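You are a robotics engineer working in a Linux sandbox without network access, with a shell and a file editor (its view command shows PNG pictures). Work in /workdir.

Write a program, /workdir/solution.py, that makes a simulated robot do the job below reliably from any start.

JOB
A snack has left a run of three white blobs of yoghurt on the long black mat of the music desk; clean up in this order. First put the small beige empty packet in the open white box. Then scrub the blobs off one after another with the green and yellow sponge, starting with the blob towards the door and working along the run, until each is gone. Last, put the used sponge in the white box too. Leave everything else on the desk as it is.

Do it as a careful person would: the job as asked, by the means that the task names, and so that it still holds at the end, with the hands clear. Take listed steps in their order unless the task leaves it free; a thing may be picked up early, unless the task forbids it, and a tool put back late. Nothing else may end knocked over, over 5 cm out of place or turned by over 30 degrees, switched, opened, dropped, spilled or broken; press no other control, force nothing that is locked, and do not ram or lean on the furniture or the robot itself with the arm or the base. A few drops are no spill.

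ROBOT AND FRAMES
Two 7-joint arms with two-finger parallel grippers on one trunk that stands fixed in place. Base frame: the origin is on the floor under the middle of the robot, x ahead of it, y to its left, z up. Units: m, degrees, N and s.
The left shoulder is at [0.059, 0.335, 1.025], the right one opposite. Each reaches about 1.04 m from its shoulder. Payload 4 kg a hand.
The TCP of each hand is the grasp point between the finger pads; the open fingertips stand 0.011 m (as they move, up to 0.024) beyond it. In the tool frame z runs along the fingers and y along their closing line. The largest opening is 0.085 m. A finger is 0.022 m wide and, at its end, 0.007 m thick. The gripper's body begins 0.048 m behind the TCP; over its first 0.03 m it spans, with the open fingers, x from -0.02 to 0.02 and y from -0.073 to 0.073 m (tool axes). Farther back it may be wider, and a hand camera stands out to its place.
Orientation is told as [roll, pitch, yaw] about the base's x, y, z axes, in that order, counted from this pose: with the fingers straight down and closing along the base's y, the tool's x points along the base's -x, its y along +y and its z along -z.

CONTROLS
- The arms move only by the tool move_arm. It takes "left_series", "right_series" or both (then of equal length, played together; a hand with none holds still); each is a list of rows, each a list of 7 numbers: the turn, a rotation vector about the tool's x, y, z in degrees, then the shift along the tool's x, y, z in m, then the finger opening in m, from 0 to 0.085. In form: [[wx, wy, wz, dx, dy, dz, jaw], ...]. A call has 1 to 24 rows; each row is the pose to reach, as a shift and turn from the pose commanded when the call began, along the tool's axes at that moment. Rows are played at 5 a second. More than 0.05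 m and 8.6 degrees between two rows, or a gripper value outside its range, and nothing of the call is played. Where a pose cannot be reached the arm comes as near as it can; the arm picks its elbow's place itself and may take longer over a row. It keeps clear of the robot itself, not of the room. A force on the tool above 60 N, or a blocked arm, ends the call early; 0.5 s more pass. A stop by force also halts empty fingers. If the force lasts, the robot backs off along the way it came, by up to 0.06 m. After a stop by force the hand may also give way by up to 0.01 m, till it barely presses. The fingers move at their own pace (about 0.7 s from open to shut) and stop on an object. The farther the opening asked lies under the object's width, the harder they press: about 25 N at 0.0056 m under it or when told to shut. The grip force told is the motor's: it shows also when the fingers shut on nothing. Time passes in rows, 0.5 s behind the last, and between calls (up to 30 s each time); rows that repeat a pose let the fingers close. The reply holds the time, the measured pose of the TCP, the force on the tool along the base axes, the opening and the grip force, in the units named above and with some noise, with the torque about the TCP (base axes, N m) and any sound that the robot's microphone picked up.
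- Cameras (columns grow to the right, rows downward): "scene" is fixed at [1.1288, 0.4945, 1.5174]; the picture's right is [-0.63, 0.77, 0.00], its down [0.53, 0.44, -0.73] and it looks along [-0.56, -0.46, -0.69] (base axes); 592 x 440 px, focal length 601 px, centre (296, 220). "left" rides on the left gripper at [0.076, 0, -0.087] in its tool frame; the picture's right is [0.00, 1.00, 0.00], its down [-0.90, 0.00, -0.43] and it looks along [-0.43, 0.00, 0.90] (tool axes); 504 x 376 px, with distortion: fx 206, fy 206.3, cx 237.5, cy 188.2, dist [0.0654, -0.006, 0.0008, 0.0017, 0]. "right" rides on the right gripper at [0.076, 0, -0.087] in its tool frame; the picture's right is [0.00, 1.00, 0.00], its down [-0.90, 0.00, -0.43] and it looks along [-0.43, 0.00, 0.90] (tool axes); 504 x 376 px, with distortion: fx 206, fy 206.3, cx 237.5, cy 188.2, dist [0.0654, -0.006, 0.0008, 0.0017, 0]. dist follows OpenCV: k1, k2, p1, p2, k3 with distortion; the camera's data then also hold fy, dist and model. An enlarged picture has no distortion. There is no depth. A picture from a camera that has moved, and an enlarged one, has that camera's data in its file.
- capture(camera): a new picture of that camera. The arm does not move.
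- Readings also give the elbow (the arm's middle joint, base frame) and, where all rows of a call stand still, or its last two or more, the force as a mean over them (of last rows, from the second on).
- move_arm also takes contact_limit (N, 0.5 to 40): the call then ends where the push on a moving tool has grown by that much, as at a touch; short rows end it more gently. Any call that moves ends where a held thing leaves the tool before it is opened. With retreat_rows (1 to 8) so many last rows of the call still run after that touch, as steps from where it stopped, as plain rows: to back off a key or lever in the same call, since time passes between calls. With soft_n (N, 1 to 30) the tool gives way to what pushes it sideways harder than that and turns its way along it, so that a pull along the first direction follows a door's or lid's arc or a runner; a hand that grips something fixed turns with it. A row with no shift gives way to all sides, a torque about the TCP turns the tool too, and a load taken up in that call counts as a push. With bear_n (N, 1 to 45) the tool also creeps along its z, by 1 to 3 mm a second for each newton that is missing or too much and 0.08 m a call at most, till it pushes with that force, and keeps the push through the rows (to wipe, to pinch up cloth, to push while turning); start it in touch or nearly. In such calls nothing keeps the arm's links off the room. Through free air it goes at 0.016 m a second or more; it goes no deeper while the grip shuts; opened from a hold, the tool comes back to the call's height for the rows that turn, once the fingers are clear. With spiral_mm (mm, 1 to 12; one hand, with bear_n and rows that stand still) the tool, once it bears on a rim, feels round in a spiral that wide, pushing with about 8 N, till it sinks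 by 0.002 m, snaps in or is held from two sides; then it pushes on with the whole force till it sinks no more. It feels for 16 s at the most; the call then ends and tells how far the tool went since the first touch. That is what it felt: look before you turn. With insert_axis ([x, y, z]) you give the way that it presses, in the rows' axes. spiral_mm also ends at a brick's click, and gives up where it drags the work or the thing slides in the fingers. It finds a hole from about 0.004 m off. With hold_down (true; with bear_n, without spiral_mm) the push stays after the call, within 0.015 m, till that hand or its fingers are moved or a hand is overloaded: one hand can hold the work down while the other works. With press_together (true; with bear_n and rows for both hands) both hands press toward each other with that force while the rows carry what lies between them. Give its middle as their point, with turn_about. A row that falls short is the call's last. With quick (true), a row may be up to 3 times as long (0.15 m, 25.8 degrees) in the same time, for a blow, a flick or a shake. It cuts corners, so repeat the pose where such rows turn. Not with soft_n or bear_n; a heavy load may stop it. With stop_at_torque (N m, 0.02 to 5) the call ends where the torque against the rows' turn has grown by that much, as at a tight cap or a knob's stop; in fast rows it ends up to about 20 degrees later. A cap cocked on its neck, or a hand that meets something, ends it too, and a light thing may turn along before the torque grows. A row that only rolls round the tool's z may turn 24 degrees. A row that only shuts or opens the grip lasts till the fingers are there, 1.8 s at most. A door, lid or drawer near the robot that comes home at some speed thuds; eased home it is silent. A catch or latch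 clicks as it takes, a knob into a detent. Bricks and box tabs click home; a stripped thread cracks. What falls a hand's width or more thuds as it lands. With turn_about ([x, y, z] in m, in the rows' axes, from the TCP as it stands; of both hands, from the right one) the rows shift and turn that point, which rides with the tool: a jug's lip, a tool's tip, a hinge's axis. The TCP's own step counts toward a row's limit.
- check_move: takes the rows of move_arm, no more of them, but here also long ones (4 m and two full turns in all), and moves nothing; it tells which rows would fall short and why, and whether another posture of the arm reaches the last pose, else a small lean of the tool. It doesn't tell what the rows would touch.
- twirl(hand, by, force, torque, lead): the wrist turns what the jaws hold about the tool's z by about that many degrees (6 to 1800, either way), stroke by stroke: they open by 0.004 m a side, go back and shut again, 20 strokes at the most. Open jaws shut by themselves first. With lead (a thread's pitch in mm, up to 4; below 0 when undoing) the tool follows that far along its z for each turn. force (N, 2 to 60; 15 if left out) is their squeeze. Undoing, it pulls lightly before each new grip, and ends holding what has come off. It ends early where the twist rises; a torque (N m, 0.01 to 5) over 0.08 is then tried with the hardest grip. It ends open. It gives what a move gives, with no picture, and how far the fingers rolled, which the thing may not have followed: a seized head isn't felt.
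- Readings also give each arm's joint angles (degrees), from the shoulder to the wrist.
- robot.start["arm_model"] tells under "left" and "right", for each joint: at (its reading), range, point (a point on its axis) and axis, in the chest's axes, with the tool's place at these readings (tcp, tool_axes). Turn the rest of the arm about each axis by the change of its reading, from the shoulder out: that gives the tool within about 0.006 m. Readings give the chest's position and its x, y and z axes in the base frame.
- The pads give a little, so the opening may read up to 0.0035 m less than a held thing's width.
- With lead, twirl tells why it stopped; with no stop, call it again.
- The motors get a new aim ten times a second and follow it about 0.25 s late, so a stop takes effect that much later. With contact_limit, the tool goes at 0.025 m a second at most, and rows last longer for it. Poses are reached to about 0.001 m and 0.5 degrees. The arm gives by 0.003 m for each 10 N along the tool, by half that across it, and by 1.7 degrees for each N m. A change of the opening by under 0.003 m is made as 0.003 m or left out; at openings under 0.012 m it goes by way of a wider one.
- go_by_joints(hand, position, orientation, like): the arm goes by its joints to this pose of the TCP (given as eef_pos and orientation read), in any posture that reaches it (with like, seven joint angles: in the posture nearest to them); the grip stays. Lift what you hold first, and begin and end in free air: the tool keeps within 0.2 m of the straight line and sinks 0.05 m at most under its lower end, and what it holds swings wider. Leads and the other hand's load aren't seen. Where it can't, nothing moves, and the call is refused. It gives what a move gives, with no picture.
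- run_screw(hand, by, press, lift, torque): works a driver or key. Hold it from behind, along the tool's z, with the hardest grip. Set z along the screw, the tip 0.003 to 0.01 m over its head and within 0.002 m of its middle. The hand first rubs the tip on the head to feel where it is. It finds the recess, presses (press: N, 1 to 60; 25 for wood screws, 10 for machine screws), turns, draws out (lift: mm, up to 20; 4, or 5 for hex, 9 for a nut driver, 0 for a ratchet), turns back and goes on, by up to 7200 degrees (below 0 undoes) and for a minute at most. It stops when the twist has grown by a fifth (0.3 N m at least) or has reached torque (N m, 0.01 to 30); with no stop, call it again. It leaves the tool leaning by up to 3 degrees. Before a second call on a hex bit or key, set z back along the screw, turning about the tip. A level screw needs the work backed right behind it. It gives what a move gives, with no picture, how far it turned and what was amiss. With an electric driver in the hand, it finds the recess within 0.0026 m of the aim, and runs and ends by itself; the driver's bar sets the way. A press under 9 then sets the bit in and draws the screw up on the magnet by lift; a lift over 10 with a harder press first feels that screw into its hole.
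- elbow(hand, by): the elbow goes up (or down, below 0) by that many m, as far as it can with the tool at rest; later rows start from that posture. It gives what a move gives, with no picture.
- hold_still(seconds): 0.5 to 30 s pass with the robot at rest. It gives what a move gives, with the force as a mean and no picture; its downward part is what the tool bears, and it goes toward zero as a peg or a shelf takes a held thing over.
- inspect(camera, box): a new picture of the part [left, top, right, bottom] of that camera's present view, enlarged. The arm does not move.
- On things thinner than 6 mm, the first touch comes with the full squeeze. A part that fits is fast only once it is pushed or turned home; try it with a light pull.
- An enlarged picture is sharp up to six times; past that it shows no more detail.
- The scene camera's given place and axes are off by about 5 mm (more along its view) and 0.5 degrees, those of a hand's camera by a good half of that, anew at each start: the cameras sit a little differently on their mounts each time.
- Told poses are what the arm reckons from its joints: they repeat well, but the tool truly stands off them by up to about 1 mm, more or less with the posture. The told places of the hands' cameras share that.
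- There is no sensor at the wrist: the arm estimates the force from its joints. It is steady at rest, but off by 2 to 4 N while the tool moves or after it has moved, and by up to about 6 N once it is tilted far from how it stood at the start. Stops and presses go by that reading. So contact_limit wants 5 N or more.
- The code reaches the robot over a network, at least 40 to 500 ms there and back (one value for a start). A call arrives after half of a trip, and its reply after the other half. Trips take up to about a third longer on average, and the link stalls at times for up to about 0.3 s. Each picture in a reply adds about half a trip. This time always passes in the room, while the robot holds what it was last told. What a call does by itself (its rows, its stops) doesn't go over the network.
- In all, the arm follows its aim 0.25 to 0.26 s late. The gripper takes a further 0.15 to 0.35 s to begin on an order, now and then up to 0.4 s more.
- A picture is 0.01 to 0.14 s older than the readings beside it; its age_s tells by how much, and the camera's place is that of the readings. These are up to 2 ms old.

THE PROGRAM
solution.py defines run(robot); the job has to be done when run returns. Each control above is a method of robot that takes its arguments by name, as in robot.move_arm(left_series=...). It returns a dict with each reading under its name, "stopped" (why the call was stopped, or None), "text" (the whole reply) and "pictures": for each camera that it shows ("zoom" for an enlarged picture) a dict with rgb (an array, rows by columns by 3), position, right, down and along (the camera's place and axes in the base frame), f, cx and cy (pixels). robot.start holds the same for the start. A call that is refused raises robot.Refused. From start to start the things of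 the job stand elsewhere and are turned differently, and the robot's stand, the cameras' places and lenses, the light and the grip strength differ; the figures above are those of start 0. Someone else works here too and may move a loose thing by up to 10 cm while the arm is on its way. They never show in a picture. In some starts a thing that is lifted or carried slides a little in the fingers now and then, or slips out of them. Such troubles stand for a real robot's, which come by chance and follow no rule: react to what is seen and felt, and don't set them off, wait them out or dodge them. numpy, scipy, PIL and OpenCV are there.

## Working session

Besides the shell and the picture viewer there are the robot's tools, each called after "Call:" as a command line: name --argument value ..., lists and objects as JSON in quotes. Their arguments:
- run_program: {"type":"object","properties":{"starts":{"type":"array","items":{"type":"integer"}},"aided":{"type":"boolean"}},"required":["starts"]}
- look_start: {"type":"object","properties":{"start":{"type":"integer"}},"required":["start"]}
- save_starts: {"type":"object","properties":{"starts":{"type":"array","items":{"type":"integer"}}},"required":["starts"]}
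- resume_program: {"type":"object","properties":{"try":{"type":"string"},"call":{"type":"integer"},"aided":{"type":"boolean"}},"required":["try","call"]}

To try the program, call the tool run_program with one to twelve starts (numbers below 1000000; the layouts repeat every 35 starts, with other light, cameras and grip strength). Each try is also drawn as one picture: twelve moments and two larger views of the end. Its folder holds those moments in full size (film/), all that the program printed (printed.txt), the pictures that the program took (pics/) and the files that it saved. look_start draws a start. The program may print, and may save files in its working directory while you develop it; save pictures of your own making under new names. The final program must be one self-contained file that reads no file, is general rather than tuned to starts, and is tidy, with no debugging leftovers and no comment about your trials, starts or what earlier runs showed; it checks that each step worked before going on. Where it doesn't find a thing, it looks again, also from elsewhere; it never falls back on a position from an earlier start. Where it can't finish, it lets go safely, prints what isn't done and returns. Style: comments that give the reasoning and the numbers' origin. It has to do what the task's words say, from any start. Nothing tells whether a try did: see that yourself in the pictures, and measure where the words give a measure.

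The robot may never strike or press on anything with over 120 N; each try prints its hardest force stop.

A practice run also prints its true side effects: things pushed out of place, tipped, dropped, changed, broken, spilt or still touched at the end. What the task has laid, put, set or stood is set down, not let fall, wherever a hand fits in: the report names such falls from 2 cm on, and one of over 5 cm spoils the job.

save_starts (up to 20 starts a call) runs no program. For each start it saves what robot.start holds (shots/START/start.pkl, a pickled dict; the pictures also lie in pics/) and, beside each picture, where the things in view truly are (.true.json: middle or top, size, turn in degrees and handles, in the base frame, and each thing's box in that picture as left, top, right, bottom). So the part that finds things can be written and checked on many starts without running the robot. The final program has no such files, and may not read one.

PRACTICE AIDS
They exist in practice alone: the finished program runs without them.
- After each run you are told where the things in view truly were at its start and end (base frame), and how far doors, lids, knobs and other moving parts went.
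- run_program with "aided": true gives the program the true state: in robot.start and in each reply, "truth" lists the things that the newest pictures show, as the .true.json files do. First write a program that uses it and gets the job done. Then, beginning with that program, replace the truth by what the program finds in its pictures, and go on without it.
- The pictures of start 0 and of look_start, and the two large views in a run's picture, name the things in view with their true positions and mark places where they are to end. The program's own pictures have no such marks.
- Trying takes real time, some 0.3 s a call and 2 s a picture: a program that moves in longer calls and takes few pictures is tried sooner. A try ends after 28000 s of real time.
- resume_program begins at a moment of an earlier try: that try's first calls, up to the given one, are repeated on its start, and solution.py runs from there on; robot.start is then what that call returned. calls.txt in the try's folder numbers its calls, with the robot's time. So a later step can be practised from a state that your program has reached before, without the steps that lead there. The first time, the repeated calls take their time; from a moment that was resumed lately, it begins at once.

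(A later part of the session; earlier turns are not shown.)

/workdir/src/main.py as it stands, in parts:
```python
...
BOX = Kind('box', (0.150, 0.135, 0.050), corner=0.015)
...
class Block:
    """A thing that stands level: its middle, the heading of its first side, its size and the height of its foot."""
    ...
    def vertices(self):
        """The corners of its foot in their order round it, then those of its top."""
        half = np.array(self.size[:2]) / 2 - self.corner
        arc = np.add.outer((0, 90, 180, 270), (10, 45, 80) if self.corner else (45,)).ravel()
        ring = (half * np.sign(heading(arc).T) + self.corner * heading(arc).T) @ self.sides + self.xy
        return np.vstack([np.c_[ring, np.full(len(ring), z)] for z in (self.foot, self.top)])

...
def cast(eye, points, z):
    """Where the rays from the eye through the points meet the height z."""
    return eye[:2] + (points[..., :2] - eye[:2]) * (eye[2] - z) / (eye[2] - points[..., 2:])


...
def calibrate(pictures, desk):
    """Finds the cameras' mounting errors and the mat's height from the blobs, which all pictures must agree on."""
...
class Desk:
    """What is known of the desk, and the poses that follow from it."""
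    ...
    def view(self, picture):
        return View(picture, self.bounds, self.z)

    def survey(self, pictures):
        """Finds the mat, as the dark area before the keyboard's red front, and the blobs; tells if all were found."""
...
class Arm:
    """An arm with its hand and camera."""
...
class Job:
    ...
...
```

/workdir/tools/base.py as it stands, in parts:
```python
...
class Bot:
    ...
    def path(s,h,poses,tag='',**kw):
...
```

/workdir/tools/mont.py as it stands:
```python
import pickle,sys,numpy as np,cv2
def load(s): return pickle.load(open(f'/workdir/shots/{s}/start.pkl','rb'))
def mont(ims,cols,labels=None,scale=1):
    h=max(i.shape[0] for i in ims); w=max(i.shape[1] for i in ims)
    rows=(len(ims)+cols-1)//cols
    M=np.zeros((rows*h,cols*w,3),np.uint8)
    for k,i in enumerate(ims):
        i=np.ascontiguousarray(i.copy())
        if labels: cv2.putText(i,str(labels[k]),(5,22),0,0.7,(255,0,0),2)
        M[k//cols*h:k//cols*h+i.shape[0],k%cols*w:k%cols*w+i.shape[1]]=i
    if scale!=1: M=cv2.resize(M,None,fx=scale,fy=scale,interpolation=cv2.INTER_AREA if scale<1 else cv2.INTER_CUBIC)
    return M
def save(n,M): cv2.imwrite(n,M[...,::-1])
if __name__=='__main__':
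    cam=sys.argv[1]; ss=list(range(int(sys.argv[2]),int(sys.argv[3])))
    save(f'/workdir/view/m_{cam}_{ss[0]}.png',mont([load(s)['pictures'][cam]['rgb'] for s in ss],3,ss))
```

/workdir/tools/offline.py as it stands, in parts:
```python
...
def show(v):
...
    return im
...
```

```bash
        self.shoulder = np.array(robot.start['chest position']) + (0.059, 0.335 * self.side, 0)
        self.mount = np.zeros(6)  # the camera's mounting error
        self.grip = None          # how it holds its load, if it has one
        self.aim = np.zeros(7)    # the commanded pose, from which rows count
        self.note(robot.start)
        self.aim = with_jaw(self.pose, OPEN)

    def note(self, reply):
        roll, pitch, yaw = reply[f'{self.name}_orientation']
        yaw += 360 * round((self.aim[3] - yaw) / 360)
        self.pose = np.array([*reply[f'{self.name}_eef_pos'], yaw, pitch, roll, reply[f'{self.name}_width']])
        self.squeeze = reply[f'{self.name}_grip_force']

    def yaws(self, yaw):
        """The yaws within the wrist's range that lay the pads along this heading."""
        return [each for each in yaw % 180 + np.arange(-360, 360, 180) if 70 <= self.side * each <= 270]

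    def wrist(self, pose):
        return placed(np.array([0, 0, -WRIST]), pose) - self.shoulder

    def stretch(self, pose):
        return np.linalg.norm(self.wrist(pose))

    def blocks(self, pose, margin=0.0):
        """The hand's parts and its load at that pose."""
        load = [self.grip.corners(margin)] if self.grip else []
        return placed(np.array([*hand_parts(pose[6]), *load]), pose)

    def holds(self):
        """Fingers that were not told to shut fully press only while something is between them."""
        return self.grip is not None and self.squeeze > 1.5

    def play(self, poses, **options):
        """Moves through the poses; tells why it was stopped, if it was. A load that is lost is a setback."""
        for start in range(0, len(poses), 24):
            part, axes = poses[start:start + 24], axes_of(self.aim[3:6])
            rows = [np.r_[Rotation.from_matrix(axes.T @ axes_of(pose[3:6])).as_rotvec(degrees=True),
                          (pose - self.aim)[:3] @ axes, pose[6]].tolist() for pose in part]
            reply = self.robot.move_arm(**{f'{self.name}_series': rows}, **options)
            self.aim = part[-1]
            self.note(reply)
            if reply['stopped']:
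                self.aim = with_jaw(self.pose, self.aim[6])
            if self.grip and not self.holds():
                lost, self.grip = self.grip.kind, None
                raise Setback(f'the {lost.name} slipped out of the {self.name} hand')
            if reply['stopped']:
                return reply['stopped']
        return None

    def travel(self, goal, over):
        """Goes to the goal, or to the place above it, with hand and load no lower than the height given."""
        def lifted(pose):
            pose = shifted(pose, z=max(0, over - self.blocks(pose)[..., 2].min()))
            wrist = self.wrist(pose)
            allowed = np.sqrt((REACH + 0.003) ** 2 - wrist[2] ** 2)
            return shifted(pose, wrist[:2] * min(0, allowed / np.linalg.norm(wrist[:2]) - 1))

        end = lifted(goal)
        for _ in range(3):
            # Straight up first; the repeated pose keeps the lagging arm from cutting the corner.
            start = lifted(self.aim)
            way = [*line(self.aim, start, 0.02), start] if start[2] > self.aim[2] + 0.005 else []
            stopped = self.play(way + [lifted(pose) for pose in line(start, end)])
            if not stopped and not self.is_at(end, 0.003):
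                self.note(self.robot.hold_still(seconds=0.7))
            if not stopped and self.is_at(end, 0.003):
                return
            # After a stop or a row that fell short, the commanded pose is known only by the reading.
            self.aim = with_jaw(self.pose, self.aim[6])
        if not self.is_at(end, 0.008):
            raise Setback(f'the {self.name} hand did not get where it was sent')

    def is_at(self, pose, tolerance):
        """A degree counts as 2 mm, which is what it moves the ends of the hand."""
        error = np.abs(self.pose - pose)
        return np.linalg.norm(error[:3]) < tolerance and 0.002 * error[3:6].max() < tolerance

    def lower(self, goal):
        """Goes down to the goal till it touches something; tells by how much it stayed above it."""
        self.play(line(self.aim, with_jaw(goal, self.aim[6]), 0.02), contact_limit=TOUCH)
        return self.pose[2] - goal[2]

    def close(self, grip):
        self.play([with_jaw(self.aim, grip.shut)] * 2)
        # The pads give by up to 3.5 mm. Any other width means that the thing is askew, or that it is something else.
        if self.squeeze < 1.5 or abs(self.pose[6] - grip.shut) > 0.007:
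            self.release(with_jaw(self.aim, grip.wide))
            raise Setback(f'the {self.name} hand got no proper hold on the {grip.kind.name}')
        self.grip = grip

    def release(self, pose):
        self.grip = None
        self.play([with_jaw(self.aim, pose[6])] * 2 if np.allclose(self.aim[:6], pose[:6]) else
                  [*np.linspace(self.aim, pose, 5)[1:], pose, pose])

    def swing(self, pose):
        """Goes by the joints into a posture with the elbow up and the last joint near the middle of its range."""
        reply = self.robot.go_by_joints(hand=self.name, position=pose[:3].tolist(),
                                        orientation=[0.0, float(pose[4]), float((pose[3] + 180) % 360 - 180)],
                                        like=[5 + 15 * self.side, 35, 0, 85, 0, 25, 0])
        self.aim = with_jaw(pose, self.aim[6])
        self.note(reply)
        self.aim = with_jaw(self.pose, self.aim[6])


# ----------------------------------------------------------------------------------------------------------- the job

class Job:
    """The steps. Each starts from what is held and seen, so that it can be begun again after a setback."""

    def __init__(self, robot):
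        self.robot, self.desk = robot, Desk()
        self.arms = self.worker, self.helper = Arm(robot, 'left'), Arm(robot, 'right')
        self.stains = []  # the blobs, by their numbers, of which more than a few drops stayed

    def persist(self, step, *arguments):
        for _ in range(8):
            try:
                return step(*arguments)
            except Setback as setback:
                print(f'Trying again: {setback}.')
        raise Stuck('too many setbacks')

    # Looking

    def picture(self, arm, data=None):
        data = data or self.robot.capture(camera=arm.name)['pictures'][arm.name]
        return Picture(arm, data, np.vstack([each.blocks(each.pose, 0.007) for each in self.arms]))

    def look(self, arm):
        self.desk.update(self.picture(arm), held=next((each.grip.kind for each in self.arms if each.grip), None))

    def travel(self, arm, goal):
        arm.travel(goal, self.desk.z + CRUISE)

    def park(self, arm):
        """Out of the other arm's way and clear of the desk."""
        place = np.array([0.52, 0.42 * arm.side, self.desk.z + 0.25, 180 * arm.side, 35, 0, OPEN])
        if not arm.is_at(place, 0.01):
            self.travel(arm, place)

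    def make_way(self, arm):
        self.park(next(each for each in self.arms if each is not arm))

    def look_down(self, arm, xy):
        """At a pitch of 25 the camera looks straight down; 0.27 over the mat it sees 0.25 to either side."""
        self.make_way(arm)
        x = max(xy[0] - 0.04, self.desk.bounds[0, 0] + 0.04)
        self.travel(arm, np.array([x, xy[1], self.desk.z + 0.16, 180 * arm.side, 28, 0,
                                   arm.grip.shut if arm.grip else OPEN]))
        self.look(arm)

    def locate(self, kind):
        """Where the thing lies. If that is not known, it is looked for along the mat, nearest to the hands first."""
        (front, right), (back, left) = self.desk.bounds
        active = min(self.arms, key=lambda arm: arm.pose[2])
        places = sorted(np.linspace(right + 0.1, left - 0.1, 7), key=lambda y: abs(y - active.pose[1]))
        for x, y in product((front + 0.09, back - 0.06), places):
            if kind in self.desk.things:
                break
            arm = next((arm for arm in self.arms if arm.grip), None) or max(self.arms, key=lambda arm: arm.side * y)
            # A loaded hand looks only from places that it can reach over the mat.
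            if not arm.grip or np.linalg.norm(arm.shoulder[:2] - (x, y)) < REACH + 0.1:
                self.look_down(arm, (x, y))
        if kind not in self.desk.things:
            raise Stuck(f'the {kind.name} is nowhere to be seen on the mat')
        return self.desk.things[kind]

    def find_door(self):
        """Tilts a hand up from its upright start so that its camera looks across the desk, then to either side."""
        for yaw, arm in product((0, -40, 40), self.arms[::-1]):
            self.travel(arm, np.array([0.5, 0.3 * arm.side, 1.15, yaw, -45, 0, OPEN]))
            door = self.picture(arm).door()
            if door is not None:
                return door
        raise Stuck('the door is nowhere to be seen')

    def survey(self):
        """Maps the desk, calibrates the cameras, puts the blobs in order and gives the hands their roles."""
        door, desk, pictures = self.find_door(), self.desk, []
        for arm in self.arms[::-1]:
            arm.swing(np.array([0.58, 0.22 * arm.side, 1.02, 180 * arm.side, 35, 0, OPEN]))
        for x, y in ((0.58, 0.22), (0.64, 0.15), (0.52, 0.30)):
            for arm in self.arms:
                self.travel(arm, np.array([x, y * arm.side, 1.02, 180 * arm.side, 35, 0, OPEN]))
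                pictures.append(self.picture(arm))
            if desk.survey(pictures):
                break
        else:
            raise Stuck('no mat with three blobs is to be seen')
        calibrate(pictures, desk)
        desk.survey(pictures)
        # Close pictures with the hand turned tell a camera's shift on its mount from a shift of the blobs.
        close = []
        for arm, yaws in zip(self.arms[::-1], ((110,), (190, 100))):
            self.make_way(arm)
            for yaw in arm.side * np.array(yaws):
                xy = np.mean(desk.blobs, axis=0) + 0.055 * heading(yaw)
                self.travel(arm, np.array([*xy, desk.z + 0.12, yaw, 30, 0, OPEN]))
                close.append(self.picture(arm))
        calibrate(pictures + close, desk)
        if not desk.survey(pictures):
            raise Stuck('the pictures disagree on the blobs')
        for picture in pictures + close:
            desk.update(picture)
        run = max((a - b for a, b in combinations(desk.blobs, 2)), key=np.linalg.norm)
        desk.blobs.sort(key=lambda blob: -np.sign(run @ door) * (blob @ run))
        if self.locate(BOX).xy[1] < np.mean(desk.blobs, axis=0)[1]:
            self.helper, self.worker = self.arms

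    # Moving things

    def pick(self, arm, grip, pose):
        """Takes the thing, with one look from above it and one more before the fingers close."""
        kind, planned = grip.kind, self.desk.things[grip.kind]
        self.make_way(arm)
        self.travel(arm, with_jaw(pose, grip.wide))
        self.look(arm)
        block = self.desk.things.get(kind)
        if block is None or block.off(planned) > 0.008:
            raise Setback(f'the {kind.name} is not where it was')
        pose = grip.pose(block.xy, pose[3] + (block.yaw - planned.yaw + 90) % 180 - 90, block.foot)
        if self.desk.hand_clearance(with_jaw(pose, grip.wide), but=[kind]) < 0:
            raise Setback(f'something is in the way of the {kind.name}')
        self.travel(arm, with_jaw(pose, grip.wide))
        if arm.lower(pose) > 0.004:
            raise Setback(f'the fingers met something above the {kind.name}')
        self.look(arm)
        if kind not in self.desk.things or np.linalg.norm(self.desk.things[kind].xy - block.xy) > 0.008:
            raise Setback(f'the {kind.name} moved while the hand came down')
        del self.desk.things[kind]
        arm.close(grip)
        self.travel(arm, arm.aim)

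    def put(self, arm, plan):
        """Sets the load down as plan() says, which is asked again after a look from above the place."""
        for _ in range(4):
            down, _ = plan()
            self.travel(arm, down)
            self.look(arm)
            again, free = plan()
            if np.linalg.norm((again - down)[:2]) < 0.015 and arm.is_at(np.r_[arm.pose[:2], arm.pose[2], again[3:]], 1):
                break
        else:
            raise Setback('the place to set it down keeps changing')
        self.travel(arm, again)
        # A load that has slid down in the fingers touches early; one that lands on the box's rim, 0.04 early.
        if arm.lower(shifted(again, z=-0.001)) > 0.022:
            raise Setback(f'the {arm.grip.kind.name} met something on its way down')
        arm.release(with_jaw(arm.aim + free - again, free[6]))
        self.travel(arm, arm.aim)

    def lay_down(self, arm):
        """Lays the arm's load on a free place of the mat, ready for the worker."""
        def plan():
            pose = self.desk.relay(arm, arm.grip, self.worker)
            if pose is None:
                raise Stuck(f'there is no free place for the {arm.grip.kind.name}')
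            return pose, with_jaw(pose, arm.grip.wide)

        self.put(arm, plan)
        self.look(arm)

    def choose_grasp(self, kind):
        """The worker's grasp if it has a lasting one; else the best by which either hand can pass the thing on."""
        block = self.locate(kind)
        direct = self.desk.lasting_grasp(self.worker, kind, block)
        if direct:
            return self.worker, *direct[1:]
        options = [(cost, arm, grip, pose) for arm in self.arms for cost, grip, pose in
                   self.desk.grasps(arm, kind, block)]
        for _, arm, grip, pose in sorted(options, key=lambda option: option[0]):
            if self.desk.relay(arm, grip, self.worker) is not None:
                return arm, grip, pose
        raise Stuck(f'neither hand can take the {kind.name} where it lies')

    def fetch(self, kind):
        """Gets the thing into the worker's hand, in a grip that suits the rest of the job."""
        for _ in range(3):
            if not any(arm.grip for arm in self.arms):
                self.pick(*self.choose_grasp(kind))
            if self.worker.grip and self.desk.suits(self.worker, self.worker.grip):
                return
            self.lay_down(next(arm for arm in self.arms if arm.grip))
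        raise Setback(f'the {kind.name} does not come to lie well')

    def stowed(self, kind):
        self.locate(kind)
        self.locate(BOX)
        return kind in self.desk.things and self.desk.in_box(kind)

    def stow(self, kind):
        """Puts the thing in the box, and looks whether it lies there."""
        def plan():
            if kind is SPONGE:
                self.locate(PACKET)
            self.locate(BOX)
            poses = self.desk.stowing(self.worker, self.worker.grip)
            if poses is None:
                raise Stuck(f'the hand cannot get into the box with the {kind.name}')
            return poses

        if any(arm.grip for arm in self.arms) or not self.stowed(kind):
            self.fetch(kind)
            self.make_way(self.worker)
            self.put(self.worker, plan)
            self.look_down(self.worker, self.locate(BOX).xy)
            if not self.stowed(kind):
                raise Setback(f'the {kind.name} does not lie in the box')

    # Scrubbing

    def watch(self, blob):
        """Sets the helper beside the run, low enough to see under the lifted sponge; returns a way to look."""
        helper, yaw = self.helper, 110 * self.helper.side
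        self.travel(helper, np.array([*blob + 0.25 * heading(yaw), self.desk.z + 0.09, yaw, 55, 0, OPEN]))
        picture = self.picture(helper)
        area = Block(blob, 0, (6 * BLOB_RADIUS, 6 * BLOB_RADIUS, 0), self.desk.z)
        pixels = np.clip(picture.pixels(area.vertices()), 0, picture.rgb.shape[1::-1])
        box = [int(value) for value in (*np.maximum(pixels.min(0) - 6, 0), *pixels.max(0))]
        return lambda: self.picture(helper, self.robot.inspect(camera=helper.name, box=box)['pictures']['zoom'])

    def rub(self, spot, depth):
        """Rubs the sponge round over the spot, pressed down by that depth, and lifts it."""
        worker = self.worker
        ring = self.desk.stroke(worker, worker.grip, spot, self.desk.blobs[1:])
        if ring is None:
            raise Setback('the sponge cannot get at the yoghurt')
        middle = np.mean(ring, axis=0)
        self.travel(worker, middle)
        # The foam is the spring that sets the force: 3 mm give 5 to 10 N. It is coming down as it starts to circle.
        way = line(worker.aim, shifted(middle, z=0.010), 0.02) + [shifted(pose, z=-depth) for pose in ring * 4]
        stopped = worker.play(way[:24])
        self.travel(worker, middle)
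        if stopped:
            raise Setback(f'the scrubbing was stopped ({stopped})')

    def scrub(self, number):
        """Scrubs the first blob that is left, then what remains of it, till the helper sees no more."""
        blob, spared = self.desk.blobs[0], self.desk.blobs[1:]
        self.fetch(SPONGE)
        self.look(self.worker)
        close_up = self.watch(blob)
        spot, depth, before = blob, 0.003, np.inf
        for _ in range(6):
            self.rub(spot, depth)
            left = self.desk.residue(close_up(), blob, spared)
            if not len(left):
                break
            if len(left) > 0.7 * before:
                depth = min(depth + 0.0015, 0.006)
            # Next comes the middle of as much as the sponge covers at once.
            together = np.linalg.norm(left[::3, None] - left, axis=2) < 0.025
            spot, before = left[together[together.sum(1).argmax()]].mean(0), len(left)
        else:
            # A drop is some 5 square mm, a blob 1300.
            if len(left) > 30:
                self.stains.append(number)
        self.desk.blobs.pop(0)

    def leave(self):
        """Sets down what is still held, where it can, and takes both hands away."""
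        for arm in sorted(self.arms, key=lambda arm: arm.grip is None):
            if arm.grip:
                try:
                    self.lay_down(arm)
                except (Setback, Stuck):
                    if arm.grip:
                        arm.lower(shifted(arm.aim, z=self.desk.z - arm.blocks(arm.aim)[..., 2].min()))
                        arm.release(with_jaw(arm.aim, arm.grip.loose))
            if abs(arm.aim[3]) > 60:
                self.park(arm)


def run(robot):
    job = Job(robot)
    steps = [('look over the desk', job.survey),
             ('put the packet in the box', job.stow, PACKET),
             *((f'scrub off blob {number}', job.scrub, number) for number in (1, 2, 3)),
             ('put the sponge in the box', job.stow, SPONGE)]
    try:
        while steps:
            job.persist(*steps[0][1:])
            steps.pop(0)
    except (Stuck, robot.Refused) as reason:
        print(f'Giving up: {reason}.')
    undone = [f'scrub off the rest of blob {number}' for number in job.stains] + [step[0] for step in steps]
    try:
        job.persist(job.leave)
    except (Stuck, robot.Refused):
        undone.append('take the hands away')
    print(f'Not done: {"; ".join(undone)}.' if undone else 'The desk is clean.')
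E
cat > tools/offline.py <<'E'
import sys,pickle,time,types
sys.path.insert(0,'/workdir/tools'); sys.path.insert(0,'/workdir/src')
from main import *
import mont
S=[0,2,5,9,11,14,15,16,18,23,25,30]
class FakeRobot:
    def __init__(s): s.start=mont.load(0)
def tool_of(data):
    cam=np.array([data['right'],data['down'],data['along']])
    C=np.array([[0,1,0],[-.9,0,-.43],[-.43,0,.9]]); C/=np.linalg.norm(C,axis=1,keepdims=True)
    R=cam.T@C; return R,data['position']-R@[.076,0,-.087]
def pic(arm,data,jaw=.085):
    R,p=tool_of(data); return Picture(arm,data,hand_parts(jaw)@R.T+p)
def show(v):
    im=np.zeros(v.seen.shape+(3,),np.uint8); im[v.seen]=90; im[v.bare]=20
    im[v.white]=255; im[v.beige]=(230,170,120); im[v.spongy]=(0,200,0); im[v.red]=(255,0,0); im[~v.seen]=(0,0,120)
    return im
NAME={PACKET:'empty packet',SPONGE:'sponge',BOX:'storage box'}
if __name__=='__main__':
  r=FakeRobot(); rows=[]
  for s in S:
    o=pickle.load(open(f'/workdir/runs/009_start{s}/out.pkl','rb')); T=o['truth']
    d=np.array(T['desk mat']['centre'][:2])-[.744,-.006]
    L,Rr=Arm(r,'left'),Arm(r,'right')
    P={k:pic(L if k[0]=='l' else Rr,o[k]) for k in o if k!='truth'}
    door=P['door'].door(); desk=Desk(); t=time.time()
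    sv=[P['lsurvey'],P['rsurvey']]; ok=desk.survey(sv); calibrate(sv,desk); z1=desk.z; desk.survey(sv)
    calibrate(sv+[P['rnear'],P['lnear'],P['lside']],desk); ok2=desk.survey(sv)
    print(s,ok,ok2,'door %.0f'%np.degrees(np.arctan2(door[1],door[0])),'z',round(z1,4),desk.z,'bounds',(desk.bounds-d).round(3).ravel(),'kb',(np.polyval(desk.keyboard,d[1]+np.array([-.3,0,.3]))-d[0]).round(3),'blobs',((np.array(sorted(desk.blobs,key=lambda b:b[1]))-d-[[.67,-.16],[.67,-.07],[.67,.02]])*1000).round(1).ravel(),'t %.1f'%(time.time()-t))
    for k,p in P.items():
        if k=='door': continue
        v=desk.view(p)
        for kind in NAME:
            t=time.time(); b=v.find(kind); t=time.time()-t
            tr=T[NAME[kind]]; tb=Block(np.array(tr['centre'][:2]),tr.get('yaw',90),kind.size,.753,kind.corner)
            sh=v.shadow(tb); vis=(sh&v.seen).sum()/max(1,sh.sum())
            rows.append((s,k,kind.name,b and b.off(tb),b and (b.size,b.foot)==(kind.size,.753),vis,v.rules_out(tb),t))
  for name in('packet','sponge','box'):
    for k in P:
        R=[x for x in rows if x[1:3]==(k,name)]
        if not R: continue
        e=[x[3] for x in R if x[3] is not None]
        print(name,k,'found',len(e),'maxerr %.1f'%(1000*max(e+[0])),'wrongshape',[x[0] for x in R if x[4] is False],'missed',[(x[0],round(x[5],2)) for x in R if x[3] is None and x[5]>.6],'falseout',[x[0] for x in R if x[6]],'t %.2f'%max(x[7] for x in R))
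E
time python3 tools/offline.py
```

```text
0 True True door -42 z 0.753 0.753 bounds [ 0.622 -0.449  0.857  0.436] kb [0.851 0.857 0.864] blobs [-0.2 -0.9 -0.1 -0.9  0.  -0.8] t 0.7
2 True True door -42 z 0.753 0.753 bounds [ 0.623 -0.448  0.858  0.433] kb [0.852 0.858 0.863] blobs [-0.5 -1.5 -0.4 -1.1 -0.2 -0.7] t 0.6
5 True True door -40 z 0.753 0.753 bounds [ 0.625 -0.403  0.862  0.439] kb [0.855 0.861 0.868] blobs [2.  0.3 2.2 0.8 2.4 1.4] t 0.6
9 True True door -42 z 0.753 0.753 bounds [ 0.624 -0.726  0.852  0.432] kb [0.849 0.855 0.861] blobs [-1.   0.3 -0.9 -0.1 -0.8 -0.2] t 0.6
11 True True door -41 z 0.753 0.753 bounds [ 0.624 -0.67   0.857  0.435] kb [0.853 0.86  0.866] blobs [ 1.2 -1.8  1.2 -1.4  1.3 -0.9] t 0.6
14 True True door -41 z 0.753 0.753 bounds [ 0.623 -0.444  0.857  0.433] kb [0.851 0.857 0.863] blobs [-0.2  0.3 -0.3  0.3 -0.2  0.2] t 0.6
15 True True door -42 z 0.753 0.753 bounds [ 0.623 -0.67   0.855  0.434] kb [0.852 0.857 0.863] blobs [ 0.  -1.1 -0.1 -0.9 -0.  -0.9] t 0.6
16 True True door -41 z 0.753 0.753 bounds [ 0.623 -0.725  0.853  0.433] kb [0.85  0.856 0.862] blobs [ 0.7 -1.5  0.4 -1.4  0.1 -1.4] t 0.6
18 True True door -41 z 0.753 0.753 bounds [ 0.625 -0.449  0.859  0.435] kb [0.853 0.859 0.865] blobs [ 1.4 -1.5  1.4 -1.2  1.3 -1.1] t 0.6
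23 True True door -42 z 0.753 0.753 bounds [ 0.623 -0.449  0.859  0.431] kb [0.854 0.859 0.864] blobs [ 0.8 -1.6  0.9 -1.3  1.1 -1.1] t 0.6
25 True True door -42 z 0.753 0.753 bounds [ 0.623 -0.723  0.853  0.432] kb [0.85  0.855 0.86 ] blobs [-0.1  0.3 -0.3  0.2 -0.4  0.1] t 0.6
30 True True door -42 z 0.753 0.753 bounds [ 0.624 -0.724  0.856  0.433] kb [0.852 0.859 0.865] blobs [ 0.7 -1.1  0.4 -1.7  1.  -0.9] t 0.7
packet rsurvey found 8 maxerr 2.9 wrongshape [] missed [(2, np.float64(1.0)), (14, np.float64(1.0)), (18, np.float64(1.0)), (23, np.float64(1.0))] falseout [] t 0.26
packet rnear found 10 maxerr 400.0 wrongshape [] missed [] falseout [] t 0.07
packet lsurvey found 12 maxerr 4.7 wrongshape [] missed [] falseout [] t 0.03
packet lnear found 12 maxerr 4.9 wrongshape [] missed [] falseout [] t 0.03
packet lside found 5 maxerr 5.1 wrongshape [] missed [] falseout [] t 0.08
packet lbox found 0 maxerr 0.0 wrongshape [] missed [] falseout [] t 0.00
packet lmic found 5 maxerr 5.8 wrongshape [] missed [(14, np.float64(1.0))] falseout [] t 0.16
sponge rsurvey found 11 maxerr 26.8 wrongshape [2, 14, 18] missed [(16, np.float64(1.0))] falseout [] t 0.11
sponge rnear found 10 maxerr 5.0 wrongshape [] missed [] falseout [] t 0.11
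sponge lsurvey found 12 maxerr 15.9 wrongshape [2, 5, 9, 11, 14, 15, 16, 18, 25, 30] missed [] falseout [] t 0.12
sponge lnear found 12 maxerr 3.8 wrongshape [] missed [] falseout [] t 0.03
sponge lside found 10 maxerr 10.9 wrongshape [18] missed [] falseout [] t 0.11
sponge lbox found 8 maxerr 4.4 wrongshape [] missed [] falseout [5, 9] t 0.11
sponge lmic found 10 maxerr 4.4 wrongshape [] missed [] falseout [] t 0.22
box rsurvey found 0 maxerr 0.0 wrongshape [] missed [] falseout [2, 23] t 0.05
box rnear found 0 maxerr 0.0 wrongshape [] missed [] falseout [23] t 0.00
box lsurvey found 9 maxerr 7.8 wrongshape [] missed [(9, np.float64(0.99)), (25, np.float64(1.0)), (30, np.float64(0.99))] falseout [5] t 0.03
box lnear found 0 maxerr 0.0 wrongshape [] missed [(2, np.float64(0.66))] falseout [] t 0.03
box lside found 0 maxerr 0.0 wrongshape [] missed [] falseout [] t 0.00
box lbox found 12 maxerr 2.5 wrongshape [] missed [] falseout [] t 0.03
box lmic found 9 maxerr 5.9 wrongshape [] missed [] falseout [] t 0.03
real	0m17.866s
user	0m18.581s
sys	0m0.852s
```

```bash
cd /workdir && cat > /tmp/t5.py <<'E'
import sys; sys.path.insert(0,'/workdir/tools')
from offline import *
r=FakeRobot(); ims=[];lab=[]
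for s,k,kind in eval(sys.argv[1]):
    o=pickle.load(open(f'/workdir/runs/009_start{s}/out.pkl','rb')); T=o['truth']
    L,Rr=Arm(r,'left'),Arm(r,'right')
    P={k:pic(L if k[0]=='l' else Rr,o[k]) for k in o if k!='truth'}
    desk=Desk(); sv=[P['lsurvey'],P['rsurvey']]; desk.survey(sv); calibrate(sv+[P['rnear'],P['lnear'],P['lside']],desk); desk.survey(sv)
    tr=T[NAME[kind]]; tb=Block(np.array(tr['centre'][:2]),tr.get('yaw',90),kind.size,.753,kind.corner)
    h=.13 if kind is BOX else .065
    B=np.array([tb.xy-h,tb.xy+h]); v=desk.view(P[k]); eye,axes=P[k].camera
    plane=np.column_stack([(0,h/130,0),(h/130,0,0),np.r_[B[0],.753]-eye])
    rgb=cv2.warpPerspective(P[k].rgb,P[k].lens@axes@plane,(260,260),flags=cv2.INTER_LINEAR|cv2.WARP_INVERSE_MAP)
    o0=(B[0]-v.origin)*1000; M=np.array([[h/.13,0,o0[1]],[0,h/.13,o0[0]]])
    im=cv2.warpAffine(show(v),M,(260,260),flags=cv2.INTER_NEAREST|cv2.WARP_INVERSE_MAP)
    hull=cv2.convexHull(((cast(eye,tb.vertices(),.753)-B[0])/h*130)[:,::-1].round().astype(np.int32))
    for x in (rgb,im): cv2.polylines(x,[hull],True,(255,0,255),1); ims.append(x[::-1,::-1]); lab.append(f'{s} {k}')
mont.save('view/a.png',mont.mont(ims,6,lab))
E
python3 /tmp/t5.py "[(2,'rsurvey',PACKET),(14,'rsurvey',PACKET),(23,'rsurvey',PACKET),(2,'rsurvey',SPONGE),(5,'lsurvey',SPONGE),(18,'lside',SPONGE),(9,'lsurvey',BOX),(25,'lsurvey',BOX),(5,'lsurvey',BOX),(2,'rsurvey',BOX),(5,'lbox',SPONGE),(30,'lsurvey',BOX)]"
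```

```text
(no output)
```

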